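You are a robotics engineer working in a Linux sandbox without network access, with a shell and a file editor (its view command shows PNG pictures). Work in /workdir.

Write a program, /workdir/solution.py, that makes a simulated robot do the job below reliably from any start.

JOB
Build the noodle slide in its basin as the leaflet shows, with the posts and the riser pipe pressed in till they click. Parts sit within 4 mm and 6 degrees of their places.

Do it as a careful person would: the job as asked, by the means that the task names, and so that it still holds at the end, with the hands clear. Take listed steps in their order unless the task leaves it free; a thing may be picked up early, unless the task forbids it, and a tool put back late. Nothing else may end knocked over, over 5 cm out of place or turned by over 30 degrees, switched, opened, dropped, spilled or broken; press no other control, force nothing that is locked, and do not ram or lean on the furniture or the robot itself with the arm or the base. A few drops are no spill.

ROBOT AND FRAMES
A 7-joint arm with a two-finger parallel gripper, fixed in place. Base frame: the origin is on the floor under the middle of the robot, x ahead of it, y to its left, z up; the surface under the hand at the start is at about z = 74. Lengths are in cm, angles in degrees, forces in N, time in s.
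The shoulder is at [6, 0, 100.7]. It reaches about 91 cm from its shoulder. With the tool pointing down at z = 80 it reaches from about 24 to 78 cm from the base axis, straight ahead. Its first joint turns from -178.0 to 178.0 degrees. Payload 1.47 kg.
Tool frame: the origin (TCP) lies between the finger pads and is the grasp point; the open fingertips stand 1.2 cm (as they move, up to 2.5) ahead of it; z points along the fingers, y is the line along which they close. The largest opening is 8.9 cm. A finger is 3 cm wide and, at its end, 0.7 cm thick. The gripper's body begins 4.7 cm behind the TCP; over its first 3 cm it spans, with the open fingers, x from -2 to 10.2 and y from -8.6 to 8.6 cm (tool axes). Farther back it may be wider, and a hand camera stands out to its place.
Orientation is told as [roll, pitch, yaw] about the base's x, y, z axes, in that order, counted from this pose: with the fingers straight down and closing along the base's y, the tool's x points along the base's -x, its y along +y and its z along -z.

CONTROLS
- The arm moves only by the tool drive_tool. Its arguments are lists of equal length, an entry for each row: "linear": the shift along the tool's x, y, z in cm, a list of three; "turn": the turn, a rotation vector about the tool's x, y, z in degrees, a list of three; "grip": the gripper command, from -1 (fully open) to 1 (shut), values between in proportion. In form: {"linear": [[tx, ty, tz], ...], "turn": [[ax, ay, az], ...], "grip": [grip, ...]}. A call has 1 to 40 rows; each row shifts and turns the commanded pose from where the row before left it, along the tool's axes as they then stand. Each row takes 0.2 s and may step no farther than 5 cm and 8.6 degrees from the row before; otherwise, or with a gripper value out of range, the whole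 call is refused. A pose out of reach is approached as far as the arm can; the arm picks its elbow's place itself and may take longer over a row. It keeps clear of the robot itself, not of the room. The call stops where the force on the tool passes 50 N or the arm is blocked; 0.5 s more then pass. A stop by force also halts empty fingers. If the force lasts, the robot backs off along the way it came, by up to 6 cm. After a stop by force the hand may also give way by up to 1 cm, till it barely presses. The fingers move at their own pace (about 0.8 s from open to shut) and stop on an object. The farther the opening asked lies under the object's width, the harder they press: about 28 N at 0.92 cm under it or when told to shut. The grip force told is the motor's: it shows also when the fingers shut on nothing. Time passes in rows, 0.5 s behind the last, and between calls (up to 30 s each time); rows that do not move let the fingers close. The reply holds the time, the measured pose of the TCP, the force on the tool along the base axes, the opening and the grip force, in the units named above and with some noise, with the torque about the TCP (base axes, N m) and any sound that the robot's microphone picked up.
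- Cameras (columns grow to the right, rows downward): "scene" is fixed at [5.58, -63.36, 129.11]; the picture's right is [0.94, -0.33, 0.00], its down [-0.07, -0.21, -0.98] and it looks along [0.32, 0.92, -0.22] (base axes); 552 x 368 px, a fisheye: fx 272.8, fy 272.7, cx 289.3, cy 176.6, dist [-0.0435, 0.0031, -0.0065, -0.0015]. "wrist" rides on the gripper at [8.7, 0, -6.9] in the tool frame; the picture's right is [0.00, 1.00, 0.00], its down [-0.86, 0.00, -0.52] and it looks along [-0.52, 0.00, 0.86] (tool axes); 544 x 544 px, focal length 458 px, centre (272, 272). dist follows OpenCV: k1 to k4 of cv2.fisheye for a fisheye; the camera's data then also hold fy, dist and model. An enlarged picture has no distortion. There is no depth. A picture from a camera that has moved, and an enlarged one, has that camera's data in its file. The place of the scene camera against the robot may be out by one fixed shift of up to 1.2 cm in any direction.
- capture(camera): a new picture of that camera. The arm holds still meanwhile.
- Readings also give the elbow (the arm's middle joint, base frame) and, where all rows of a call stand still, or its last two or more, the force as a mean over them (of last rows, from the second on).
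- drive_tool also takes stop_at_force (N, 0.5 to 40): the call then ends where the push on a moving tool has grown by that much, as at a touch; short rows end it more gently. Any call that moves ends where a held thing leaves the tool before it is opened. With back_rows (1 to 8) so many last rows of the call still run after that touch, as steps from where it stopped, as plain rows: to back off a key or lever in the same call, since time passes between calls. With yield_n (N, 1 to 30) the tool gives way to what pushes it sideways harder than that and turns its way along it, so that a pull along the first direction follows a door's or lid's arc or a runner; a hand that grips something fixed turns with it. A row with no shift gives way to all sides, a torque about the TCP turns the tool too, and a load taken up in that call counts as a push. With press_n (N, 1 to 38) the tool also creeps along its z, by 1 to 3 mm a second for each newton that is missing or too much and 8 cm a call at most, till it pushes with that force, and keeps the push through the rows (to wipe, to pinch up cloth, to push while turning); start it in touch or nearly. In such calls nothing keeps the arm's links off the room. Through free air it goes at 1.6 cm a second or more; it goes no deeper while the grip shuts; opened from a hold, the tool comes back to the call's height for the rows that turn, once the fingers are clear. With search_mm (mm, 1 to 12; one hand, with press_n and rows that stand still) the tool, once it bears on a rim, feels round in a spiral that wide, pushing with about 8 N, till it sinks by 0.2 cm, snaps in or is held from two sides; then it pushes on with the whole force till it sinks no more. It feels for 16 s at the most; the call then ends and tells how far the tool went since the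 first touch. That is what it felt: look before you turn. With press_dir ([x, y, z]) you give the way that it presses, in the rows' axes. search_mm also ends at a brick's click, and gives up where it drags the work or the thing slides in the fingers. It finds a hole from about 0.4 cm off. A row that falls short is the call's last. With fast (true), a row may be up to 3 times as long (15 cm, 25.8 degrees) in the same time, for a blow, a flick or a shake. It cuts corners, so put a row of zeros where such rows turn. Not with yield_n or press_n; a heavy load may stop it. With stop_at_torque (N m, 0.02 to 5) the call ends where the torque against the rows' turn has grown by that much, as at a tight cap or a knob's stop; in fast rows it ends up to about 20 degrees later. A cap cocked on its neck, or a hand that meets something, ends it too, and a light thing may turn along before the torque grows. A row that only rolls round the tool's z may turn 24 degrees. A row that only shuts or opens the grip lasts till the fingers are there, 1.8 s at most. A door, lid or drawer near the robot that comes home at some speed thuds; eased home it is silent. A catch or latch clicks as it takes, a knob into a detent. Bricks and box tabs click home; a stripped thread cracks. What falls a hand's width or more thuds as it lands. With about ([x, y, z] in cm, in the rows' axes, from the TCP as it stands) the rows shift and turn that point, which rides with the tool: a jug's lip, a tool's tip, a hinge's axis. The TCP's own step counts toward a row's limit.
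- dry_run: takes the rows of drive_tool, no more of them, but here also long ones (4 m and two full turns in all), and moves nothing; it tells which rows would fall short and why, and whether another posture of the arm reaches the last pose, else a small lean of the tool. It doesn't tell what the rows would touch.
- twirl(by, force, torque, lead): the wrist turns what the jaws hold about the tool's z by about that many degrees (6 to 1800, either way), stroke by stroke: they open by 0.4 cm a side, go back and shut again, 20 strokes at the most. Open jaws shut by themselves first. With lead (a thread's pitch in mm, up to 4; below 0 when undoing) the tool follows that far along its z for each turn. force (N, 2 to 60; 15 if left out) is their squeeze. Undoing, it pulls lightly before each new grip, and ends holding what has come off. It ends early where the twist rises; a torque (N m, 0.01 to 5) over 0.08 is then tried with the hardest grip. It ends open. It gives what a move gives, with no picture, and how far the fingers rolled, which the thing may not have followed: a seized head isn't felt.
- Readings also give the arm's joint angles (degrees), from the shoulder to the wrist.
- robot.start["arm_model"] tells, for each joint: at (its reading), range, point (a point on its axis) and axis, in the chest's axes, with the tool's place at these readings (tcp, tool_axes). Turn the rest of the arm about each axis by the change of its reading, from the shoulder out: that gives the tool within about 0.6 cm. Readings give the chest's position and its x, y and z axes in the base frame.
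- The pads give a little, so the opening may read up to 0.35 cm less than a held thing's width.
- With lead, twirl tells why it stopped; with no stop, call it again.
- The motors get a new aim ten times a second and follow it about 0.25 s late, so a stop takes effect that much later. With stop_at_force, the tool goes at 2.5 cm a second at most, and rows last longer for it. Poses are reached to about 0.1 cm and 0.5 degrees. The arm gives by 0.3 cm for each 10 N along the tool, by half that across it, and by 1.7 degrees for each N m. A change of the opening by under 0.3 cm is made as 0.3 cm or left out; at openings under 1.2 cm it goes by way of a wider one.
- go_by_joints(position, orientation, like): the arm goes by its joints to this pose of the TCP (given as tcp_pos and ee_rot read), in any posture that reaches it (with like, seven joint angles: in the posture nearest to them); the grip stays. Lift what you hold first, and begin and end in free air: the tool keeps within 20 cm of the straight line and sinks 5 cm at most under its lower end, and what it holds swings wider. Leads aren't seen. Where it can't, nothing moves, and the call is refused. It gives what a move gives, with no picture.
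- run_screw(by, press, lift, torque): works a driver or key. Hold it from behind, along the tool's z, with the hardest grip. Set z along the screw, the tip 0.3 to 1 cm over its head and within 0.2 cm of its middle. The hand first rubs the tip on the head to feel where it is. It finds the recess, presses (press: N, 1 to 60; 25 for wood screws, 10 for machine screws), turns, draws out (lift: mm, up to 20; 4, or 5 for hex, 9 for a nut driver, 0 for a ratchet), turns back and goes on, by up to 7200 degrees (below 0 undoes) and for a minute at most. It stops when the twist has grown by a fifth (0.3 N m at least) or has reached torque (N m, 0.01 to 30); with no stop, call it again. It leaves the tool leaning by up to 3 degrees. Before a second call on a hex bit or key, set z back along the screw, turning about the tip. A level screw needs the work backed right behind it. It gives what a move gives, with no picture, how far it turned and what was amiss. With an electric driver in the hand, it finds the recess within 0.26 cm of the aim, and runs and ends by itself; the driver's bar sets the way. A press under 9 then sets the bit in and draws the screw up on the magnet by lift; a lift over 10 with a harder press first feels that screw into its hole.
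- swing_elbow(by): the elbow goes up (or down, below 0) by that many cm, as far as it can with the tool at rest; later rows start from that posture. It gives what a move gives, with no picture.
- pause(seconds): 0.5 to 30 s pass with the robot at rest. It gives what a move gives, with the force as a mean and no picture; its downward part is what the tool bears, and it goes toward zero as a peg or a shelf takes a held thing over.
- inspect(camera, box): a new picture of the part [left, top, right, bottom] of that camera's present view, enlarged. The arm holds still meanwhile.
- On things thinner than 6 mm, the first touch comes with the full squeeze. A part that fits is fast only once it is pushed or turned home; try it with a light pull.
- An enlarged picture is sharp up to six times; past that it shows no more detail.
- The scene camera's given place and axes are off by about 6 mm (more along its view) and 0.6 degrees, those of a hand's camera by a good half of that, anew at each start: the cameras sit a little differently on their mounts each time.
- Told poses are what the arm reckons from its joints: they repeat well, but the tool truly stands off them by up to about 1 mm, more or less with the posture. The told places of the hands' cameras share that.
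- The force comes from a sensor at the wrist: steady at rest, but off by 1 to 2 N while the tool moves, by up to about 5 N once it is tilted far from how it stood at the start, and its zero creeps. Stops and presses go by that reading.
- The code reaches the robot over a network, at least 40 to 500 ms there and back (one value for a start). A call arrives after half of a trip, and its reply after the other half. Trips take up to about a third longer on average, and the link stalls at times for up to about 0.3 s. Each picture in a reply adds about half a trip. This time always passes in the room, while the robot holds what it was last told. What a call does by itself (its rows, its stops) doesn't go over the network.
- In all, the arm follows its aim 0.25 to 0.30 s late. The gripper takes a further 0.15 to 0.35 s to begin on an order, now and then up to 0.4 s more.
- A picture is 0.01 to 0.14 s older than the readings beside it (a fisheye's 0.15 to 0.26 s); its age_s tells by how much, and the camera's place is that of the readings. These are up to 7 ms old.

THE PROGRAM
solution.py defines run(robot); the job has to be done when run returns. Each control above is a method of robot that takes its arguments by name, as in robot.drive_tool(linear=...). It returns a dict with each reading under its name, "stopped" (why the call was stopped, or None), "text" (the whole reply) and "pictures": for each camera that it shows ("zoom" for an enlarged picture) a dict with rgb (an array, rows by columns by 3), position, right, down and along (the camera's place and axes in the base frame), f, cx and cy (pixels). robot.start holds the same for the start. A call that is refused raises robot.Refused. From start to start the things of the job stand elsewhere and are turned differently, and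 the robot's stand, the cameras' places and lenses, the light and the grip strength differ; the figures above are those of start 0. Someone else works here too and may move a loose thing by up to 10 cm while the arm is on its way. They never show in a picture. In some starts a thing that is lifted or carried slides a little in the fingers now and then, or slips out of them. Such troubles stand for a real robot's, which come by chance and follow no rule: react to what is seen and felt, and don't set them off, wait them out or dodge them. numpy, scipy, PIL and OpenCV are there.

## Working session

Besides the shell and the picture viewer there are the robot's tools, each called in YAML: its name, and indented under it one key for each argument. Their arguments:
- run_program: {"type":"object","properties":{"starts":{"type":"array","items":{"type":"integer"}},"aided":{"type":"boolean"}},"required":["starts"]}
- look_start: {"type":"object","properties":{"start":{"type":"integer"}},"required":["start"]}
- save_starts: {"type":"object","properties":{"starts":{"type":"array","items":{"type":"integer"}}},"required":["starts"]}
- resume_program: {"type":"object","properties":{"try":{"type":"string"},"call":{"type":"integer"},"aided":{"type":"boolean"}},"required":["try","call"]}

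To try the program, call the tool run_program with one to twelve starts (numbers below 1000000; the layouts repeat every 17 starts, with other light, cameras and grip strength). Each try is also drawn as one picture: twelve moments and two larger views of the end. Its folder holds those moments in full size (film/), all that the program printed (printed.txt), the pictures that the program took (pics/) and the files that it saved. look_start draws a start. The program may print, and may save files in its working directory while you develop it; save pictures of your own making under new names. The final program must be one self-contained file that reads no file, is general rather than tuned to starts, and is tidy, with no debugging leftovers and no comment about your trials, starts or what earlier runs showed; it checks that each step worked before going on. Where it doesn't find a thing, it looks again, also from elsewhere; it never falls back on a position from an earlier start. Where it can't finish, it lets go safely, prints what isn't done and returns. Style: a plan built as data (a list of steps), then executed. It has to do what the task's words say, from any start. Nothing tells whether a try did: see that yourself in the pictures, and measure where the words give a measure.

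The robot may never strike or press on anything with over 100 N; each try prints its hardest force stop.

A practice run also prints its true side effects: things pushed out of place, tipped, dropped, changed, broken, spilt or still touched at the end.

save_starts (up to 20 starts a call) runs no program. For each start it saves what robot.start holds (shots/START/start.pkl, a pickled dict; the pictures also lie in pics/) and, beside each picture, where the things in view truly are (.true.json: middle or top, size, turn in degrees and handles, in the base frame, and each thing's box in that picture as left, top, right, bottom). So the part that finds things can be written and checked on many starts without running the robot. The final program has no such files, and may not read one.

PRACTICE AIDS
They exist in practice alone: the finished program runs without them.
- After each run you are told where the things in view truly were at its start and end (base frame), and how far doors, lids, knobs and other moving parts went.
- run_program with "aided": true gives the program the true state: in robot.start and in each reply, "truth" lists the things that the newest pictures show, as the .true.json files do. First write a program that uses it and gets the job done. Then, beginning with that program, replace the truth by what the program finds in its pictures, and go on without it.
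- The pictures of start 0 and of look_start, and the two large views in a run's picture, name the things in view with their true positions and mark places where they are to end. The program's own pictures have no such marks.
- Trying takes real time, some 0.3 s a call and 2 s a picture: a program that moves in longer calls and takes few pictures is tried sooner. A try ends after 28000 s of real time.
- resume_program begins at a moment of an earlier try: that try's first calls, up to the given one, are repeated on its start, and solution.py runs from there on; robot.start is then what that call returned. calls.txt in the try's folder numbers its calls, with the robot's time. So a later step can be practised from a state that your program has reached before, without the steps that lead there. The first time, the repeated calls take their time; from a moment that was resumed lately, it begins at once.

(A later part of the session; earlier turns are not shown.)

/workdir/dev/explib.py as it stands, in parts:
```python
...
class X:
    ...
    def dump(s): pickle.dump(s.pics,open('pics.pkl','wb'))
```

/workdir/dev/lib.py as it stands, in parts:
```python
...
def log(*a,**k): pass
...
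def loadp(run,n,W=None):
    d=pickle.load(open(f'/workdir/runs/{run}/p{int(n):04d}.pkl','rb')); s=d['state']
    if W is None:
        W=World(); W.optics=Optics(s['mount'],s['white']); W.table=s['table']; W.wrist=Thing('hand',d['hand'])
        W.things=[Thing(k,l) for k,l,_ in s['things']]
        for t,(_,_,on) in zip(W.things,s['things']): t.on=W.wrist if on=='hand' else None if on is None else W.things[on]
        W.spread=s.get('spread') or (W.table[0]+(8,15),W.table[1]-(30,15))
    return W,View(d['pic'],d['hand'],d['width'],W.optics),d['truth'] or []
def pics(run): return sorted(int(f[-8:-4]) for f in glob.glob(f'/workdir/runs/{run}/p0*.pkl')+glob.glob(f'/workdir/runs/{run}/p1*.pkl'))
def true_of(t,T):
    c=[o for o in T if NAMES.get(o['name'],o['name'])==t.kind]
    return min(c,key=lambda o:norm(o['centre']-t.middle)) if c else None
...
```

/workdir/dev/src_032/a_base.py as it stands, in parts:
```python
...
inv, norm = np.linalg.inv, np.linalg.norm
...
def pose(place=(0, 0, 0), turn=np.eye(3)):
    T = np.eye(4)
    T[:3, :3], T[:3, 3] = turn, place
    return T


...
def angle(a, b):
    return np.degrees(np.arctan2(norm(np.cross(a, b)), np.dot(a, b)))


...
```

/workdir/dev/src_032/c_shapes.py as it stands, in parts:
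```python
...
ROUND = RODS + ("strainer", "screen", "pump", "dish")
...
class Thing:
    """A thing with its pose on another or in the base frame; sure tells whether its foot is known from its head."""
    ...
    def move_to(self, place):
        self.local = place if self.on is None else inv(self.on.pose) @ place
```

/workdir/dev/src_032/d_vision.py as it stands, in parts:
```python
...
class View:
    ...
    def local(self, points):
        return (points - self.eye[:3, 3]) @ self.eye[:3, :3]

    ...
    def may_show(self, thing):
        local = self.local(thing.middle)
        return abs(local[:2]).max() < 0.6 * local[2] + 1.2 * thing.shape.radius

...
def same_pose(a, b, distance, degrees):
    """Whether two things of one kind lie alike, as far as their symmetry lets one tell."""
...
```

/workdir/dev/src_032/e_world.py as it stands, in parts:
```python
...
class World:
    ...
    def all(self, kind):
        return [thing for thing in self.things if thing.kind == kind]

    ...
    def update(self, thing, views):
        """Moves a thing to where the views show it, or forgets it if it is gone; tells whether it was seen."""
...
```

```bash
cd /workdir && grep -B7 -A8 "no clear way" runs/033_start35/log.txt | cut -c1-200
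cat > dev/t_slide.py <<'EOF'
exec(open('/workdir/dev/lib.py').read())
import re,random
from multiprocessing import Pool
from collections import Counter
cases=set()
for f in sorted(glob.glob('/workdir/runs/02[13]_*/log.txt')+glob.glob('/workdir/runs/033_*/log.txt')):
    run=f.split('/')[-2]; have=set(pics(run)); L=open(f).read().split('\n')
    for l,nx in zip(L,L[1:]):
        m=re.match(r'#(\d+) \S+ update (long chute|short chute|short post|spout) ',l)
        if m and int(m[1]) in have and (f'gripped {m[2]}' in nx or f'STEP {m[2]}' in nx): cases.add((run,int(m[1]),m[2],'take' if 'gripped' in nx else 'sight'))
cases=sorted(cases); random.seed(0); random.shuffle(cases)
def job(c):
    run,n,kind,what=c; out=[]; r=np.random.default_rng(n)
    for d in (0,r.uniform(1.2,3),r.uniform(3,10)):
        W,V,T=loadp(run,n)
        ts=[t for t in W.all(kind) if V.may_show(t) and t.on is None]
        if not ts: return []
        t=min(ts,key=lambda t:angle(V.local(t.middle),Z) if what=='sight' else norm((t.middle-V.hand[:3,3])[:2])); o=true_of(t,T)
        if o is None or norm(o['centre']-t.middle)>0.6 or kind=='short post' and abs(t.pose[2,2])>0.5: return []
        axis=t.pose[:3,2 if kind in ROUND else 0]*[1,1,0]; axis/=norm(axis)
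        t.move_to(pose(d*r.choice([-1,1])*axis+(d>0)*r.uniform(-1,1)*np.cross(Z,axis)*0.5)@t.pose); was=Thing(kind,t.pose)
        t0=time.time(); seen=W.update(t,[V]); dt=time.time()-t0
        right=norm(o['centre']-t.middle)<0.5
        res='right' if right and t in W.things else 'noticed' if t not in W.things or (not seen if what=='sight' else not same_pose(t,was,0.6,6)) else 'WRONG'
        out.append((kind.split()[-1],what,0 if d==0 else 1 if d<3 else 2,res,dt,c))
    return out
with Pool(2) as p: R=sum(p.map(job,cases[:int(sys.argv[1])]),[])
for key in sorted({r[:3] for r in R}): print(key,dict(Counter(r[3] for r in R if r[:3]==key)))
print('time',np.mean([r[4] for r in R]).round(2),[r[5] for r in R if r[2]==0 and r[3]!='right'])
pickle.dump(R,open('/tmp/slide.pkl','wb'))
EOF
time OMP_NUM_THREADS=1 OPENBLAS_NUM_THREADS=1 python dev/t_slide.py 220
```

```text
#328 740s refused go_by_joints it found no way there; nothing moved (-55.9 -42.7 -1.5 170.5 31.6 62.1 57) (-56 -46.2 -1.7 170.6 31.6 62.2 56.8) (25.87 -12.62 88.86)
#329 740s refused go_by_joints it found no way there; nothing moved (-55.9 -42.7 -1.5 170.5 31.6 62.1 57) (-55.95 -44.45 -1.6 170.55 31.6 62.15 56.9) (25.69 -12.33 88.23)
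#330 740s refused go_by_joints it found no way there; nothing moved (-55.9 -42.7 -1.5 170.5 31.6 62.1 57) (-55.92 -43.58 -1.55 170.52 31.6 62.12 56.95) (25.6 -12.18 87.92)
#332 743s refused go_by_joints it found no way there; nothing moved (-55.9 -43.5 -1.8 170.9 31.8 62.1 56.7) (-55.95 -44.45 -1.6 170.55 31.6 62.15 56.9) (25.69 -12.33 88.23)
#334 744s refused go_by_joints it found no way there; nothing moved (-55.9 -43.3 -1.9 170.8 31.8 62.1 56.6) (-56 -46.2 -1.7 170.6 31.6 62.2 56.8) (25.87 -12.62 88.86)
#335 744s refused go_by_joints it found no way there; nothing moved (-55.9 -43.3 -1.9 170.8 31.8 62.1 56.6) (-55.95 -44.75 -1.8 170.7 31.7 62.15 56.7) (25.7 -12.33 88.28)
#337 747s refused go_by_joints it found no way there; nothing moved (-55.9 -43.3 -1.9 170.8 31.8 62.1 56.6) (-56 -46.2 -1.7 170.6 31.6 62.2 56.8) (25.87 -12.62 88.86)
#338 748s TROUBLE there is no clear way F: [0.6, 0.2, -0.8] | w: 1.99 | out of reach, approached as far as the arm can: row 1 (row 1: the arm would meet the robot's body; short by 1.3 cm and 3.0 degre
#356 786s match short post (34.65 -24.12 75) 90.00 [s1.0 c0.92 e0.88 k1.00] TRUE-EST (0.05 -0.08 0) tilt 90
#356 786s match short post (34.65 -24.12 75.01) 89.94 [s1.0 c0.94 e0.88 k1.00] TRUE-EST (0.05 -0.08 -0.01) tilt 90
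#356 786s check dish (-0.11 -0.02 0.08 0 0.41 0.07) [s0.8 c0.70 e0.69 k0.71] [s0.9 c0.69 e0.76 k0.73] TRUE-EST (0 0.07 0.1) tilt 0
#356 786s check dish (-0.09 -0.02 0.08 -0.17 0.34 0.01) [s0.9 c0.68 e0.73 k0.55] [s0.9 c0.70 e0.85 k0.49] TRUE-EST (0 0.07 0.1) tilt 0
#356 786s check dish (-0.01 -0.15 0.08 -1.06 0.33 0.38) [s1.0 c0.75 e0.69 k0.59] [s1.0 c0.79 e0.88 k0.61] TRUE-EST (0 -0.03 0.1) tilt 0
#356 786s searched []
#362 799s update short post (0.01 -0.02 -0.1) [s1.0 c0.96 e0.85 k1.00] TRUE-EST (0.04 -0.06 0.1) tilt 90
#362 799s STEP short post 14.60 2.00 30 stage 0
('chute', 'sight', 0) {'right': 27}
('chute', 'sight', 1) {'WRONG': 18, 'right': 9}
('chute', 'sight', 2) {'WRONG': 16, 'noticed': 11}
('chute', 'take', 0) {'right': 29}
('chute', 'take', 1) {'WRONG': 19, 'right': 7, 'noticed': 3}
('chute', 'take', 2) {'WRONG': 21, 'noticed': 8}
('post', 'sight', 0) {'right': 36}
('post', 'sight', 1) {'WRONG': 2, 'noticed': 26, 'right': 8}
('post', 'sight', 2) {'noticed': 36}
('post', 'take', 0) {'right': 43}
('post', 'take', 1) {'right': 12, 'noticed': 16, 'WRONG': 15}
('post', 'take', 2) {'noticed': 28, 'WRONG': 15}
('spout', 'sight', 0) {'right': 11}
('spout', 'sight', 1) {'right': 6, 'noticed': 5}
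('spout', 'sight', 2) {'noticed': 11}
('spout', 'take', 0) {'right': 12}
('spout', 'take', 1) {'right': 3, 'noticed': 8, 'WRONG': 1}
('spout', 'take', 2) {'noticed': 10, 'WRONG': 2}
time 0.09 []
real	0m24.215s
user	0m41.515s
sys	0m1.135s
```

```bash
cd /workdir && ls && cat build.sh && wc -l src/*.py && diff -r src dev/src_032 && echo same
```

```text
build.sh
dev
pics
runs
shots
solution.py
src
start0
#!/bin/bash
cd /workdir
if [ "$1" = final ]; then cat src/*.py | grep -vE '^\s*(log\(|dev_picture\(|for view in views: dev_picture)' > solution.py
else cat src/*.py dev/z_dev.py > solution.py; fi
[ -n "$2" ] && cat "$2" >> solution.py
python -c "exec(compile(open('/workdir/solution.py').read(),'s','exec'))"
    71 src/a_base.py
    70 src/b_arm.py
   208 src/c_shapes.py
   447 src/d_vision.py
   195 src/e_world.py
   385 src/f_planner.py
    93 src/g_hand.py
   450 src/h_builder.py
    41 src/i_plan.py
    12 src/j_run.py
  1972 total
same
```

```bash
cd /workdir && cat src/e_world.py
```

```text
# ---------------------------------------------------------------- what is known of the table

COUNTS = {"basin": 1, "leaflet": 1, "rack": 1, "long chute": 2, "short chute": 1, "strainer": 1, "pump": 1,
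          "spout": 1, "dish": 3, "screen": 1, "riser": 1, "tall post": 2, "medium post": 2, "short post": 2}
BELIEVABLE, CONVINCING = 0.38, 0.52


class World:
    """The things found so far, and the means to find the rest in pictures."""

    def __init__(self):
        self.things, self.lost, self.optics = [], [], Optics()
        self.table = np.array([MAP_CORNER, MAP_CORNER + PIXEL * np.array(MAP_SIZE)])
        self.spread = None

    def all(self, kind):
        return [thing for thing in self.things if thing.kind == kind]

    def one(self, kind):
        return next(iter(self.all(kind)), None)

    def others(self, thing):
        return [other for other in self.things if other is not thing]

    def missing(self):
        return [kind for kind, count in COUNTS.items() if len(self.all(kind)) < count]

    def forget(self, thing):
        """Drops a thing that is gone, with what stood on it, and notes where to look for it."""
        self.things = [other for other in self.others(thing) if other.on is not thing]
        self.lost.append(thing.middle)

    def balance_white(self, views):
        """Takes white from the basin or, before that is found, from the lightest pixels."""
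        basin = self.one("basin")
        if basin:
            spots = [(view, view.skin(basin, view.triangles(self.others(basin)))[0]) for view in views]
            rgb = np.concatenate([view.rgb[pixels[:, 1], pixels[:, 0]] for view, pixels in spots])
        else:
            rgb = np.concatenate([view.rgb[::4, ::4].reshape(-1, 3) for view in views])
            rgb = rgb[rgb.min(1) >= np.percentile(rgb.min(1), 94)]
        self.optics.white = tuple(np.median(hues(rgb[rgb.max(1) <= max(245, np.median(rgb.max(1)))]), 0))

    def measure_table(self, views):
        """Finds the table's near, right and left edges, where its wood ends."""
        wood = np.any([table_map(view, []) == WOOD for view in views], 0)
        wood = cv2.morphologyEx(wood.astype(np.uint8), cv2.MORPH_OPEN, np.ones((5, 5))) > 0
        near = np.median(wood[:, wood.sum(0) > 40].argmax(0))
        across = wood[int(near) + 10:int(near) + 100]
        right, left = np.median(across.argmax(1)), MAP_SIZE[1] - np.median(across[:, ::-1].argmax(1))
        self.table = MAP_CORNER + PIXEL * np.array([(near, right), (MAP_SIZE[0], left)])

    def over_table(self, point, margin=0.0):
        return (point[:2] > self.table[0] + margin).all() and (point[:2] < self.table[1] - margin).all()

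    def note_spread(self):
        """Notes the box in which the things stand: there the table is certain."""
        middles = [thing.middle[:2] for thing in self.things]
        self.spread = np.min(middles, 0), np.max(middles, 0)

    def calibrate(self, views):
        """Finds how the camera sits on its mount from views of the basin from several sides."""
        basin, sightings = self.one("basin"), []
        points = basin.shape.points[:60]
        for view in views:
            alone = fit(basin, [view], [], ANY_POSE, (1.2, 0.6, 0.3))
            pixels = view.project(apply(alone.pose, points))
            sightings.append((view, view.within(pixels), pixels))

        def placed(x):
            return basin.local @ twist([x[6], x[7], 0, 0, 0, x[8]])

        def misses(x):
            self.optics.mount = x[:6].copy()
            return np.concatenate([(view.project(apply(placed(x), points)) - pixels)[seen].ravel()
                                   for view, seen, pixels in sightings] + [2 * x[:6]])

        best = least_squares(misses, np.zeros(9), loss="soft_l1").x
        self.optics.mount, basin.local = best[:6], placed(best)
        basin.local = fit(basin, views, [], calibrate=True).local
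        return evidence(basin, views, [])

    def overlaps(self, thing):
        """Whether the thing would be in the place of a known one."""
        near = [other.cloud for other in self.things if other.kind not in ("basin", "rack")
                and norm(other.middle - thing.middle) < other.shape.radius + thing.shape.radius]
        return bool(near) and (cKDTree(np.concatenate(near)).query(thing.cloud)[0] < 0.5).mean() > 0.4

    def best_match(self, found, views, freedom=ON_TABLE):
        """The guess that fits these views best, with its evidence."""
        starts, most = [], 16 if freedom is ANY_POSE else 3
        for _, thing in sorted(found, key=lambda guess: -guess[0]):
            rivals = [start for start in starts if norm(start.middle - thing.middle) < 2]
            if (len(starts) < most + 4 and len(rivals) < most and self.over_table(thing.middle)
                    and not any(same_pose(thing, rival, 2, 25) for rival in rivals)):
                starts.append(thing)
        fits = [fit(thing, views, self.things, freedom, (4, 2, 0.7) if thing.kind == "leaflet" else (1.2, 0.5))
                for thing in starts]
        rated = [(thing, evidence(thing, views, self.things)) for thing in fits if not self.overlaps(thing)]
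        return max((pair for pair in rated if pair[1].seen > 0.35),
                   key=lambda pair: pair[1].score * min(1, 0.5 + 0.6 * pair[1].seen), default=(None, Evidence()))

    def find_in_rack(self, views):
        rack = self.one("rack")
        for kind in RODS:
            while kind in self.missing():
                free = [Thing(kind, shift(*slot, FLOOR), rack) for slot in RACK_SLOTS]
                free = [rod for rod in free if all(norm((rod.middle - thing.middle)[:2]) > 2
                                                   for thing in self.things if thing.on is rack)]
                fits = [fit(rod, views, self.things, (0.1, 0.1, 0, 2, 2, 0), (0.3,), rod.pose) for rod in free]
                rated = [(evidence(rod, views, self.things), rod) for rod in fits]
                rated = [(proof.score, rod) for proof, rod in rated if proof.seen > 0.3 and proof.colour > 0.72]
                score, rod = max(rated, key=lambda pair: pair[0], default=(0, None))
                if score < BELIEVABLE:
                    break
                self.things.append(Thing(kind, inv(rack.pose) @ rod.pose, rack))

    def matches(self, kind, views):
        """The best fitting new thing of this kind: upright on the table, lying on it, and in any pose."""
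        maps = [table_map(view, self.things) for view in views]
        turns = rest_turns(kind)
        for some in (turns,) if kind in RODS + FIXTURES else (turns[:1], turns[1:]):
            yield self.best_match([guess for view, flat in zip(views, maps)
                                   for guess in guesses_on_table(kind, view, flat, some)], views)
        if kind not in FIXTURES and len(views) > 1:
            thing, _ = self.best_match(guesses_anywhere(kind, views, self.things, self.table), views, ANY_POSE)
            if thing:
                yield self.best_match([(1, thing), (0, Thing(kind, thing.end_for_end))], views, ANY_POSE)

    def find(self, views, kinds, enough=CONVINCING):
        """Adds what these views show of the missing things; a match with enough of a score is not tried further."""
        for kind in kinds:
            if kind in RODS and self.one("rack"):
                self.find_in_rack(views)
            while kind in self.missing():
                best, score = None, BELIEVABLE
                for thing, proof in self.matches(kind, views):
                    log("match", kind, thing and thing.middle, thing and thing.tilt, proof, truth=thing)
                    if proof.score > score:
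                        best, score = thing, proof.score + 0.03
                    if score > enough:
                        break
                if best is None:
                    break
                best.sure = kind not in ENDS_ALIKE
                self.things.append(best)

    def refit(self, thing, views, freedom, search=(0.6,), frame=None, start=None):
        """A copy of the thing as the views show it, with its evidence; it jumps only for a clearly better fit."""
        others, guess = self.others(thing), thing if start is None else Thing(thing.kind, start)
        near, far = (fit(guess, views, others, freedom, widths, frame) for widths in ((), search))
        rated = [(moved, evidence(moved, views, others)) for moved in (near, far)]
        return rated[int(rated[1][1].score > rated[0][1].score + 0.04)]

    def update(self, thing, views):
        """Moves a thing to where the views show it, or forgets it if it is gone; tells whether it was seen."""
        freedom = (0.5, 0.5, 0.15 * (thing.kind in CHUTES), 0, 0, 4 * (thing.kind not in ROUND or thing.tilt > 4))
        if thing.tilt > 4 and len(views) > 1:
            freedom = (0.5, 0.5, 0.3, 5, 5, 5)
        moved, proof = self.refit(thing, views, freedom, (1.2, 0.5))
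        if freedom[3] and thing.kind not in ENDS_ALIKE:
            rival = self.refit(thing, views, freedom, (1.2, 0.5), start=moved.end_for_end)
            moved, proof = rival if rival[1].score > proof.score else (moved, proof)
        log("update", thing.kind, moved.middle - thing.middle, proof, truth=moved)
        if proof.seen > 0.35 and proof.score > BELIEVABLE:
            gap = moved.cloud[:, 2].min() - TABLE
            thing.move_to(shift(z=-gap * (gap < 0.25 and thing.kind not in FIXTURES)) @ moved.pose)
            return True
        if thing.kind == "basin":
            self.relocate(thing, views)
        elif proof.seen > 0.5 and proof.score < 0.25:
            self.forget(thing)
        return False

    def relocate(self, holder, views):
        """Looks all over these views for a thing that has been moved together with what it holds."""
        known, before = self.things, holder.pose
        self.things = [thing for thing in self.others(holder) if thing.on is not holder]
        moved, _ = next(self.matches(holder.kind, views))
        self.things = known
        places = [before] + ([moved.pose, moved.pose @ about(Z, 180)] if moved else [])
        scores = []
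        for place in places:
            holder.move_to(place)
            scores.append(evidence(holder, views, self.others(holder)).score)
        holder.move_to(places[np.argmax(scores)])

    def review(self, views, things):
        """Updates those of the things that the views do not show as expected."""
        for thing in things:
            if thing in self.things:
                proof = evidence(thing, views, self.others(thing))
                if proof.seen > 0.4 and proof.score < CONVINCING:
                    self.update(thing, views)
```

```bash
cd /workdir && cat src/h_builder.py
```

```text
# ---------------------------------------------------------------- doing the steps

SURVEY = [(38, -28, 18), (64, -28, 30), (66, 0, 36), (66, 28, 36),
          (62, 54, 32), (38, 54, 20), (38, 26, 15), (38, 0, 15)]
ATTEMPTS = 14
TOUCH, LIGHT_PUSH, FIRM_PUSHES = 4, 10, (22, 30, 37)


class Builder:
    """Finds, takes, fits and checks the parts."""

    def __init__(self, robot):
        self.hand, self.arm, self.world = Hand(robot), Arm(robot.start), World()
        first = View(robot.start["pictures"]["wrist"], self.hand.pose, self.hand.opening, self.world.optics)
        self.planner = Planner(self.arm, self.world, inv(self.hand.pose) @ first.told)
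        self.held, self.done, self.stance = None, {}, Stance(opening=WIDE_OPEN)
        self.survey_turns = cycle((0, 70, -70))

    @property
    def basin(self):
        return self.world.one("basin")

    def loose(self):
        return [thing for thing in self.world.things if thing.kind not in FIXTURES and thing not in self.done.values()]

    def exposed(self):
        """The done steps whose parts merely sit in their seats, with nothing fitted into them since."""
        return [step for step in self.done if not step.clicks and not any(
            later.number > step.number and (later.place == step.place)[:2, 3].all() for later in self.done)]

    # ------------------------------------------------------------ getting about

    def unfold(self):
        """Leaves the start's posture for the one that the planner works with."""
        here = self.hand.pose
        self.hand.follow([shift(z=max(0, TABLE + 34 - here[2, 3])) @ here])
        ahead = heading(here[:3, 3] - self.arm.shoulder)
        for reach, height in ((42, 36), (46, 40), (38, 42)):
            goal = pose(self.arm.shoulder * [1, 1, 0]) @ about(Z, ahead) @ shift(reach, 0, TABLE + height) @ DOWN
            if self.hand.repose(goal, self.arm.inverse(goal)[0]):
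                return
        raise Trouble("the arm does not unfold")

    def swing(self, joints, halvings=3):
        """Goes to a posture, by halves where the robot finds no way for the whole; tells whether it got there."""
        hand, goal = self.hand, self.arm.forward(joints)[0][0]
        if hand.repose(goal, joints):
            return True
        if not halvings:
            return hand.follow([goal], 2) and apart(hand.pose, goal)[0] < 1
        return self.swing((hand.joints + joints) / 2, halvings - 1) and self.swing(joints, halvings - 1)

    def travel(self, goal, all_the_way=False):
        """Brings the hand to a place straight over the goal, or on to the goal itself."""
        hand, planner = self.hand, self.planner
        points, terrain = hand_points(round(hand.opening, 1)), planner.terrain(self.held)
        if self.held:
            points = np.r_[points, apply(self.held.local, self.held.shape.cloud)]
        clear = planner.overhead(hand.pose, points, terrain)[0]
        if clear[2, 3] > hand.pose[2, 3]:
            hand.follow([clear])
        end = planner.overhead(goal, points, terrain)[1]
        route = planner.route(hand.joints, end, points, terrain) if np.isfinite(end).all() else None
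        if route is None or not all(map(self.swing, route)):
            planner.failed.append(goal)
            raise Trouble("there is no clear way")
        log("posture", hand.joints, end, when=abs(hand.joints - end)[3:].max() > 8)
        if all_the_way:
            hand.move([goal])

    def back_off(self, rise):
        """Opens the hand as its stance allows, and leaves the way it came."""
        hand = self.hand
        hand.open_to(self.stance.opening)
        out = hand.pose @ shift(z=-self.stance.slide)
        self.stance = Stance(opening=self.stance.opening)
        hand.follow([out, shift(z=rise) @ out], 1.2)

    # ------------------------------------------------------------ looking

    def look(self):
        return self.hand.picture(self.world.optics)

    def look_at(self, target, distance, near, **options):
        for farther in (0, 6, 14):
            viewpoint = self.planner.viewpoint(target, distance + farther, near, **options)
            if viewpoint is not None:
                self.travel(viewpoint, True)
                return self.look()
        raise Trouble("there is no place to look from")

    def facing(self, target, turn=0):
        return about(Z, heading(target - self.arm.shoulder) + turn) @ DOWN

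    def look_around(self, target, distance):
        return [self.look_at(target, distance, self.facing(target, turn)) for turn in (-90, 0, 90)]

    def survey(self):
        views, turn = [], next(self.survey_turns)
        for x, y, lean in SURVEY:
            near = about(Z, heading(np.array([x, y]) - self.arm.shoulder[:2]) / 2 + turn) @ DOWN
            views.append(self.look_at(np.array([x, y, TABLE]), 52, near, leans=(lean,)))
        return views

    def find_everything(self):
        """Surveys the table, learns the camera from the basin, and finds the other things."""
        world, views = self.world, []
        self.unfold()
        while self.basin is None:
            if len(views) >= 3 * len(SURVEY):
                raise Trouble("the basin is not to be seen")
            views += self.survey()
            world.balance_white(views)
            world.find(views, ["basin"])
        middle = self.basin.middle
        views.append(self.look_at(middle + (28, 0, 8), 52, self.facing(middle), leans=(50, 60)))
        world.find(views, ["leaflet"])
        close = [self.look_at(middle, 38, self.facing(middle, turn), leans=(lean,))
                 for turn, lean in ((-100, 9), (0, -4), (100, 9))]
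        world.balance_white(close)
        world.calibrate(views[-2:-1] + close)
        world.measure_table(views)
        world.find(views + close, world.missing())
        log("missing", world.missing(), world.optics.mount, world.table)
        if world.missing():
            self.search()
        world.note_spread()

    def take_stock(self, views):
        """Finds the missing things in these views, and notes which of the known ones have moved."""
        world = self.world
        world.find(views, world.missing(), np.inf)
        missing = world.missing()
        world.review(views, [thing for kind in FIXTURES for thing in world.all(kind)] + self.loose())
        self.check(views, self.exposed())
        if world.missing() != missing:
            world.find(views, world.missing(), np.inf)
        for view in views: dev_picture(self, view)

    def search(self):
        """Looks for what is missing: round where it was last seen, all over the table, in the rack and the basin."""
        world = self.world
        self.hand.open_to(WIDE_OPEN)
        for count, spot in enumerate(world.lost[:2]):
            if world.missing() or not count:
                self.take_stock(self.look_around(np.r_[spot[:2], TABLE + 2], 48))
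        if world.missing():
            self.take_stock(self.survey())
        for holder in world.all("rack") + [self.basin]:
            if world.missing():
                self.take_stock(self.look_around(holder.middle, 36))
        world.lost.clear()
        log("searched", world.missing())

    def sight(self, part):
        """Takes a close look at a part and its neighbours; from two sides, if it doesn't stand upright."""
        stance = min(self.planner.takings(part, self.planner.terrain(part)), key=lambda stance: stance.cost)
        near = self.facing(part.middle) if stance.tool is None else stance.tool
        aside = -70 * np.sign(wrap(heading(near[:3, 0]) - heading(part.middle - self.arm.shoulder)) + 1e-6)
        views = [self.look_at(part.middle, 22 + 1.1 * part.shape.radius, about(Z, turn) @ near)
                 for turn in ((aside, 0) if part.tilt > 4 else (0,))]
        seen = self.world.update(part, views)
        if not seen and part in self.world.things:
            self.world.forget(part)
        self.world.review(views, [*self.world.all("rack"), *(thing for thing in self.loose() if thing is not part)])
        for view in views: dev_picture(self, view)
        if self.world.lost:
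            raise Trouble("things are not where they were")

    def sight_held(self, view):
        """Finds how the part sits in the fingers."""
        part, world = self.held, self.world
        pinch = self.hand.pose @ shift(z=fingertip(self.hand.opening) - 1)
        moved, proof = world.refit(part, [view], (0.25, 0.08, 0.3, 0.7, 3, 1), (0.5,), pinch)
        if proof.score < CONVINCING:
            log("held poor", proof)
            for turn in (0, -20, 20, -40, 40):
                swung = Thing(part.kind, pinch @ about(Y, turn) @ inv(pinch) @ part.pose)
                swung = fit(swung, [view], world.others(part), (1, 0.2, 1, 4, 12, 6), (1.5, 0.5), pinch)
                rival = evidence(swung, [view], world.others(part))
                if rival.score > proof.score + 0.06 and rival.edges > proof.edges + 0.06:
                    moved, proof = swung, rival
        log("held", untwist(inv(pinch) @ moved.pose @ inv(part.pose) @ pinch), proof, truth=moved)
        if proof.seen > 0.3 and proof.score < 0.3:
            dev_picture(self, view)
            raise Trouble(f"the {part.kind} is not seen in the fingers")
        part.move_to(moved.pose)

    def sight_seat(self, view, step):
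        """The pose in which the step's part is to end, from how the basin and the part's support stand now."""
        world, basin = self.world, self.basin
        if evidence(basin, [view], world.others(basin)).seen:
            moved, proof = world.refit(basin, [view], (0.5, 0.5, 0, 0, 0, 2), (1.0, 0.4))
            log("basin", untwist(inv(basin.pose) @ moved.pose)[[0, 1, 5]], proof, truth=moved)
            if proof.seen > 0.15 and proof.edges < 0.4:
                world.lost.append(basin.middle)
                raise Trouble("the basin is not where it was")
            basin.move_to(moved.pose)
        place = basin.pose @ step.place
        for support in world.all(step.support):
            moved, proof = world.refit(support, [view], (0.2, 0.2, 0, 0.7, 0.7, 0), (0.4,))
            top = support.shape.high * Z
            log("support", apply(moved.pose, top) - apply(support.pose, top), proof, truth=moved)
            if proof.score > BELIEVABLE:
                place = pose(apply(moved.pose, top) - apply(support.pose, top)) @ place
        return place

    def check(self, views, steps):
        """Takes those steps as undone whose parts these views show out of place."""
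        for step in steps:
            part = self.done[step]
            before = evidence(part, views, self.world.others(part))
            if before.seen < 0.4:
                continue
            moved, proof = self.world.refit(part, views, (0.5, 0.5, 0.15 * len(views), 4, 4, 4), (1.2, 0.5))
            log("check", part.kind, untwist(inv(part.pose) @ moved.pose), before, proof, truth=part)
            if proof.score < 0.25:
                self.world.forget(self.done.pop(step))
            elif proof.score > before.score + 0.08 and not same_pose(moved, part, 0.42, 6):
                self.done.pop(step).move_to(moved.pose)

    # ------------------------------------------------------------ handling

    def take(self, part, way):
        """Comes down on the part, makes sure that it is still there, grips it and lifts it."""
        hand, tool, back = self.hand, way.stance.tool, shift(z=-way.stance.slide)
        hand.open_to(way.stance.opening)
        self.stance = Stance(opening=way.stance.opening)
        self.travel(tool @ back)
        tips = apply(tool @ back, hand_points(way.stance.opening)[:100])[:, 2].min()
        over = shift(z=max(part.cloud[:, 2].max() + 1.5 - tips, 0))
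        self.planner.failed.append(tool)
        hand.move([over @ tool @ back], 1, stop_at_force=TOUCH + 1)
        view, was = self.look(), Thing(part.kind, part.pose)
        self.world.update(part, [view])
        dev_picture(self, view)
        if part not in self.world.things or not same_pose(part, was, 0.6, 6):
            self.planner.failed.pop()
            raise Trouble(f"the {part.kind} is not where it was")
        tool = part.pose @ inv(was.pose) @ tool
        hand.move([over @ tool @ back, tool @ back], 0.4, stop_at_force=TOUCH)
        self.stance = way.stance
        if way.stance.slide:
            hand.move([tool], 0.3, stop_at_force=TOUCH)
        hand.settle(tool)
        hand.open_to(0)
        log("gripped", part.kind, way.grip.width, hand.reading["text"])
        if hand.empty or abs(hand.opening - way.grip.width) > 0.5:
            raise Trouble(f"the fingers missed the {part.kind}")
        self.planner.failed.pop()
        self.stance = Stance(opening=way.stance.opening)
        self.held, part.on, part.local = part, hand, inv(hand.pose) @ tool @ inv(way.grip.tool)
        hand.move([shift(z=3.5) @ hand.pose], 0.8)

    def aligned(self, place, like):
        """The tool's pose that brings the held part to the place; a round part turns as little as it can."""
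        part = self.held
        if part.kind in ROUND:
            turn = (like @ part.local)[:3, :3]
            place = pose(place[:3, 3], Rotation.align_vectors([place[:3, 2]], [turn[:, 2]])[0].as_matrix() @ turn)
        return place @ inv(part.local)

    def line_up(self, tool, place, step):
        """Brings the held part to just over its place, by two looks; gives the tool's pose for the part in place."""
        hand, planner, planned = self.hand, self.planner, tool
        over = shift(z=0.8 + (step.depth if step else 0))
        for _ in range(2):
            view = self.look()
            if step:
                place = self.sight_seat(view, step)
            self.sight_held(view)
            dev_picture(self, view)
            tool = self.aligned(place, tool)
            if apart(tool, planned)[1] > 8 and not planner.allows(tool, hand.opening + 0.8, planner.terrain(self.held)):
                raise Trouble(f"the {self.held.kind} has turned too far in the fingers")
            level = shift(z=max(hand.pose[2, 3] - tool[2, 3], over[2, 3]))
            hand.move([level @ tool, over @ tool], 0.5, stop_at_force=TOUCH + 1)
        hand.settle(over @ tool)
        return tool

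    def seat(self, tool, step):
        """Lowers the held part into its seat, feeling for it if need be; tells whether it went all the way in."""
        hand = self.hand
        hand.follow([shift(z=-0.7) @ tool], 0.13, stop_at_force=TOUCH)
        log("lowered", (hand.pose - tool)[:3, 3], hand.reading["text"])
        if hand.pose[2, 3] - tool[2, 3] > (0.6 if step.clicks else 0.3):
            hand.press(FIRM_PUSHES[0] if step.clicks else LIGHT_PUSH, search_mm=4)
            log("searched", (hand.pose - tool)[:3, 3], hand.reading["text"])
        return -0.62 - step.clicks < hand.pose[2, 3] - tool[2, 3] < (0.6 if step.clicks else 0.36)

    def click_in(self, clicks):
        """Presses the held rod till there is one more click than so many; tells whether it came.

        A rod that may be the wrong way up is spared the hardest push.
        """
        hand = self.hand
        for force in FIRM_PUSHES if self.held.sure else FIRM_PUSHES[:-1]:
            if hand.clicks == clicks:
                hand.press(force)
                log("pressed", force, hand.pose[2, 3], hand.reading["text"])
        return hand.clicks > clicks

    def let_go(self, place, on=None):
        part, self.held = self.held, None
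        part.on = on
        part.move_to(place)
        self.back_off(5.5)

    def put(self, way, step):
        """Carries the held part to its seat or, with no step, to its resting place, and leaves it there."""
        hand, part = self.hand, self.held
        stance = self.planner.stances(part.kind, way.place, [way.grip], self.planner.terrain(part))[0]
        if stance.tool is None:
            raise Trouble(f"there is no room to put the {part.kind} down")
        tool, clicks = stance.tool, hand.clicks
        self.travel(tool)
        if step is None:
            tool = self.line_up(tool, way.place, step)
            if hand.follow([shift(z=-1) @ tool], 0.13, stop_at_force=TOUCH - 1):
                self.planner.failed.append(tool)
                raise Trouble(f"nothing is felt under the {part.kind}")
            log("laid", (hand.pose - tool)[:3, 3], hand.reading["text"])
            self.stance = stance
            return self.let_go(tool @ part.local)
        for _ in range(3):
            tool = self.line_up(tool, way.place, step)
            if self.seat(tool, step) or hand.clicks > clicks:
                break
            hand.move([shift(z=step.depth + 3) @ tool], 0.5)
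        else:
            raise Trouble(f"the {part.kind} does not go into its seat")
        fast = not step.clicks or self.click_in(clicks)
        self.stance = stance
        self.let_go(self.basin.pose @ step.place, self.basin)
        if not fast:
            if not part.sure:
                part.move_to(part.end_for_end)
            part.sure = not part.sure
            raise Trouble(f"the {part.kind} does not click")
        self.done[step], view = part, self.look()
        if not step.clicks:
            self.check([view], [step])
        dev_picture(self, view)

    def set_down(self):
        """Lays what the hand holds on free table, just as it hangs, to be found and taken anew."""
        hand, part = self.hand, self.held
        tool = self.planner.parking(part, hand.pose)
        if tool is not None:
            self.travel(shift(z=5) @ tool)
        hand.follow([shift(z=TABLE - hand.pose[2, 3]) @ hand.pose], 0.3, stop_at_force=TOUCH)
        self.stance = Stance(opening=min(hand.opening + 3, WIDE_OPEN))
        self.let_go(part.pose)
        self.world.forget(part)

    def recover(self):
        """Gets the hand empty and clear after any trouble."""
        hand = self.hand
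        try:
            hand.call("pause", seconds=1.5)
            if self.held and not hand.empty:
                hand.follow([shift(z=5) @ hand.pose], 0.8)
                self.set_down()
        except Trouble:
            hand.call("pause", seconds=1.5)
        if self.held and not hand.empty:
            hand.follow([shift(z=TABLE - hand.pose[2, 3]) @ hand.pose], 0.3, stop_at_force=TOUCH)
        if self.held:
            self.world.forget(self.held)
        self.held = None
        self.back_off(np.clip(TABLE + 22 - hand.pose[2, 3], 2, 16))

    # ------------------------------------------------------------ following the plan

    def choose(self, kind):
        """The loose part of this kind that is easiest to take; one that lies in the basin comes first."""
        parts = [thing for thing in self.loose() if thing.kind == kind]
        if not parts:
            raise Trouble(f"no {kind} is to be seen")
        rim, into_basin = self.basin.shape.high[:2], inv(self.basin.pose)
        parts = [part for part in parts if (abs(apply(into_basin, part.middle)[:2]) < rim).all()] or parts
        return parts[0] if len(parts) == 1 else min(
            parts, key=lambda part: costs_of(self.planner.takings(part, self.planner.terrain(part))).min())

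    def cover_of(self, part):
        """The thing that has to come off first, if any, for the way straight up from this part to be free."""
        for upper in self.loose() + [self.done[step] for step in self.exposed()]:
            if upper.middle[2] > part.middle[2] + 2 and not Terrain([upper], self.arm, (0,)).above(part.cloud + Z):
                return self.cover_of(upper) or upper
        return None

    def set_aside(self, part):
        """Moves a part to free table; tells whether there is a way to."""
        self.done = {step: other for step, other in self.done.items() if other is not part}
        self.sight(part)
        way = self.planner.transfer(part, None)
        if np.isfinite(way.cost):
            self.take(part, way)
            self.put(way, None)
        return np.isfinite(way.cost)

    def make_room(self, part, goal):
        """Moves a loose thing that is in the hand's way."""
        if not any(map(self.set_aside, self.planner.blockers(part, goal, self.loose()))):
            self.world.forget(part)
            raise Trouble(f"there is no way to take the {part.kind}")

    def advance(self, step):
        """Brings a part to the step's place, or one move nearer to it."""
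        if self.world.lost or all(thing.kind != step.kind for thing in self.loose()):
            return self.search()
        part, goal = self.choose(step.kind), self.basin.pose @ step.place
        self.sight(part)
        if not step.clicks and same_pose(part, Thing(part.kind, goal), 0.3, 4):
            self.done[step], part.on, part.local = part, self.basin, step.place
            return
        cover = self.cover_of(part) or self.cover_of(Thing(part.kind, goal))
        if cover not in (None, part) and self.set_aside(cover):
            return
        way = self.planner.transfer(part, goal)
        if not np.isfinite(way.cost):
            return self.make_room(part, goal)
        log("STEP", step.kind, way.cost, way.grip.width, round(angle(-way.stance.tool[:3, 2], Z)), "goal" if way.place is goal else f"stage {angle(way.place[:3, 2], Z):.0f}")
        self.take(part, way)
        self.put(way, step if way.place is goal else None)

    def follow(self, plan):
        """Does the steps in their order, and again those that turn out undone, till a last look finds all in place."""
        attempts = Counter()
        while True:
            step = next((step for step in plan if step not in self.done), None)
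            attempts[step] += 1
            if attempts[step] > ATTEMPTS:
                raise Trouble("too many attempts")
            try:
                if step:
                    self.advance(step)
                else:
                    views = self.look_around(self.basin.middle + 6 * Z, 46)
                    self.world.update(self.basin, views)
                    self.check(views, self.exposed())
                    for view in views: dev_picture(self, view)
                    if len(self.done) == len(plan):
                        return
            except Trouble as trouble:
                print(f"Trying again: {trouble}.")
                log("TROUBLE", str(trouble), self.hand.reading["text"])
                self.recover()
```

```bash
cd /workdir && cat dev/t_slide.py && cat src/i_plan.py src/j_run.py src/g_hand.py
```

```text
exec(open('/workdir/dev/lib.py').read())
import re,random
from multiprocessing import Pool
from collections import Counter
cases=set()
for f in sorted(glob.glob('/workdir/runs/02[13]_*/log.txt')+glob.glob('/workdir/runs/033_*/log.txt')):
    run=f.split('/')[-2]; have=set(pics(run)); L=open(f).read().split('\n')
    for l,nx in zip(L,L[1:]):
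        m=re.match(r'#(\d+) \S+ update (long chute|short chute|short post|spout) ',l)
        if m and int(m[1]) in have and (f'gripped {m[2]}' in nx or f'STEP {m[2]}' in nx): cases.add((run,int(m[1]),m[2],'take' if 'gripped' in nx else 'sight'))
cases=sorted(cases); random.seed(0); random.shuffle(cases)
def job(c):
    run,n,kind,what=c; out=[]; r=np.random.default_rng(n)
    for d in (0,r.uniform(1.2,3),r.uniform(3,10)):
        W,V,T=loadp(run,n)
        ts=[t for t in W.all(kind) if V.may_show(t) and t.on is None]
        if not ts: return []
        t=min(ts,key=lambda t:angle(V.local(t.middle),Z) if what=='sight' else norm((t.middle-V.hand[:3,3])[:2])); o=true_of(t,T)
        if o is None or norm(o['centre']-t.middle)>0.6 or kind=='short post' and abs(t.pose[2,2])>0.5: return []
        axis=t.pose[:3,2 if kind in ROUND else 0]*[1,1,0]; axis/=norm(axis)
        t.move_to(pose(d*r.choice([-1,1])*axis+(d>0)*r.uniform(-1,1)*np.cross(Z,axis)*0.5)@t.pose); was=Thing(kind,t.pose)
        t0=time.time(); seen=W.update(t,[V]); dt=time.time()-t0
        right=norm(o['centre']-t.middle)<0.5
        res='right' if right and t in W.things else 'noticed' if t not in W.things or (not seen if what=='sight' else not same_pose(t,was,0.6,6)) else 'WRONG'
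        out.append((kind.split()[-1],what,0 if d==0 else 1 if d<3 else 2,res,dt,c))
    return out
with Pool(2) as p: R=sum(p.map(job,cases[:int(sys.argv[1])]),[])
for key in sorted({r[:3] for r in R}): print(key,dict(Counter(r[3] for r in R if r[:3]==key)))
print('time',np.mean([r[4] for r in R]).round(2),[r[5] for r in R if r[2]==0 and r[3]!='right'])
pickle.dump(R,open('/tmp/slide.pkl','wb'))


# ---------------------------------------------------------------- the plan

@dataclass(eq=False)
class Step:
    """One part to fit: its number in the leaflet, its pose in the basin's axes, and how deep it sinks into its seat.

    support names the part that it stands on, where that has play.
    """
    number: int
    kind: str
    place: np.ndarray
    depth: float
    clicks: bool = False
    support: str = None


def chute_place(posts, yaw):
    middle = np.mean(POST_SOCKETS[posts], 0)
    return shift(*middle, FLOOR + SHAPES[posts + " post"].high[2] - CHUTE_SEAT) @ about(Z, yaw)


CHUTE_SEAT, RISER_SEAT, SPOUT_SEAT = 1.2, 1.65, 1.8
RISER_FOOT = FLOOR + SHAPES["pump"].high[2] - RISER_SEAT
SPOUT_FOOT = RISER_FOOT + SHAPES["riser"].high[2] - SPOUT_SEAT

PLAN = [
    Step(2, "strainer", shift(*STRAINER_RING, FLOOR), 0.6),
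    Step(2, "screen", shift(*PUMP_RING, FLOOR), 0.9),
    Step(3, "pump", shift(*PUMP_RING, FLOOR), 3.6),
    *[Step(4, "dish", shift(*at, 3.6), 0.6) for at in DISH_HOLDERS],
    *[Step(5, "short post", shift(*at, FLOOR), 2.4, clicks=True) for at in POST_SOCKETS["short"]],
    *[Step(6, "medium post", shift(*at, FLOOR), 2.4, clicks=True) for at in POST_SOCKETS["medium"]],
    Step(7, "riser", shift(*PUMP_RING, RISER_FOOT), RISER_SEAT, clicks=True, support="pump"),
    *[Step(7, "tall post", shift(*at, FLOOR), 2.4, clicks=True) for at in POST_SOCKETS["tall"]],
    Step(8, "long chute", chute_place("short", 180), CHUTE_SEAT),
    Step(9, "short chute", chute_place("medium", -90), CHUTE_SEAT),
    Step(10, "long chute", chute_place("tall", 0), CHUTE_SEAT),
    Step(11, "spout", shift(*PUMP_RING, SPOUT_FOOT), SPOUT_SEAT, support="riser"),
]


def run(robot):
    builder = Builder(robot)
    try:
        builder.find_everything()
        builder.follow(PLAN)
    except Trouble as trouble:
        print(f"Stopping: {trouble}.")
        builder.recover()
    undone = [f"step {step.number} ({step.kind})" for step in PLAN if step not in builder.done]
    print("Not done: " + ", ".join(undone) if undone else "The noodle slide is built.")


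# ---------------------------------------------------------------- moving the hand

class Trouble(Exception):
    """Something did not go as planned."""


class Hand:
    """The robot's controls in terms of poses."""
    FLIP, WIDEST = np.diag([-1.0, 1, -1]), 8.89

    def __init__(self, robot):
        self.robot, self.reading, self.grip, self.clicks = robot, robot.start, -1.0, 0

    @property
    def pose(self):
        turn = Rotation.from_euler("xyz", self.reading["ee_rot"], degrees=True).as_matrix()
        return pose(self.reading["tcp_pos"], turn @ self.FLIP)

    @property
    def opening(self):
        return self.reading["gripper_width"]

    @property
    def empty(self):
        return self.opening < 0.15

    @property
    def joints(self):
        return np.array(self.reading["joint angles"])

    def call(self, control, **arguments):
        """Runs a control and listens for clicks; tells whether it ran to its end."""
        try:
            self.reading = getattr(self.robot, control)(**arguments)
        except self.robot.Refused:
            return False
        self.clicks += bool(re.search(r"heard:.*(snap|click)", self.reading["text"]))
        if "left the tool" in (self.reading["stopped"] or ""):
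            raise Trouble("it slipped out of the fingers")
        return not self.reading["stopped"]

    def drive(self, rows, **options):
        return all(self.call("drive_tool", linear=some[:, :3].tolist(), turn=some[:, 3:].tolist(),
                             grip=[self.grip] * len(some), **options)
                   for some in np.split(np.array(rows), range(40, len(rows), 40)))

    def follow(self, poses, pace=4.6, **options):
        """Leads the tool through these poses, by at most this many cm a row; tells whether it came to their end."""
        here, rows = self.pose, []
        for there in poses:
            distance, degrees = apart(here, there)
            count = int(max(distance / pace, degrees / 8.3)) + 1
            step = untwist(inv(here) @ there) / count
            for _ in range(count):
                rows.append(step)
                step = np.r_[step[:3] @ twist(step)[:3, :3], step[3:]]
            here = there
        return self.drive(rows, **options)

    def move(self, poses, pace=4.6, **options):
        """Follows poses that should be free of any touch."""
        if not self.follow(poses, pace, **options) or apart(self.pose, poses[-1])[0] > 1:
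            raise Trouble("the hand was held up on its way")

    def settle(self, goal):
        for _ in range(2):
            distance, degrees = apart(self.pose, goal)
            if distance > 0.04 or degrees > 0.25:
                self.follow([goal], 1)

    def press(self, force, **options):
        """Pushes straight down."""
        self.drive(np.zeros((8, 6)), press_n=force, press_dir=(-self.pose[2, :3]).tolist(), **options)

    def open_to(self, width):
        self.grip = float(np.clip(1 - 2 * width / self.WIDEST, -1, 1))
        if abs(self.opening - width) > 0.15:
            self.drive(np.zeros((1, 6)))

    def repose(self, goal, joints):
        """Goes to a pose by the joints, into the given posture; tells whether the robot found a way there."""
        orientation = Rotation.from_matrix(goal[:3, :3] @ self.FLIP).as_euler("xyz", degrees=True)
        before = self.reading
        arrived = self.call("go_by_joints", position=goal[:3, 3].tolist(), orientation=orientation.tolist(),
                            like=joints.tolist())
        if not arrived and self.reading is not before:
            raise Trouble("the arm was held up on its way")
        return arrived

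    def picture(self, optics):
        return View(self.robot.capture(camera="wrist")["pictures"]["wrist"], self.pose, self.opening, optics)
```

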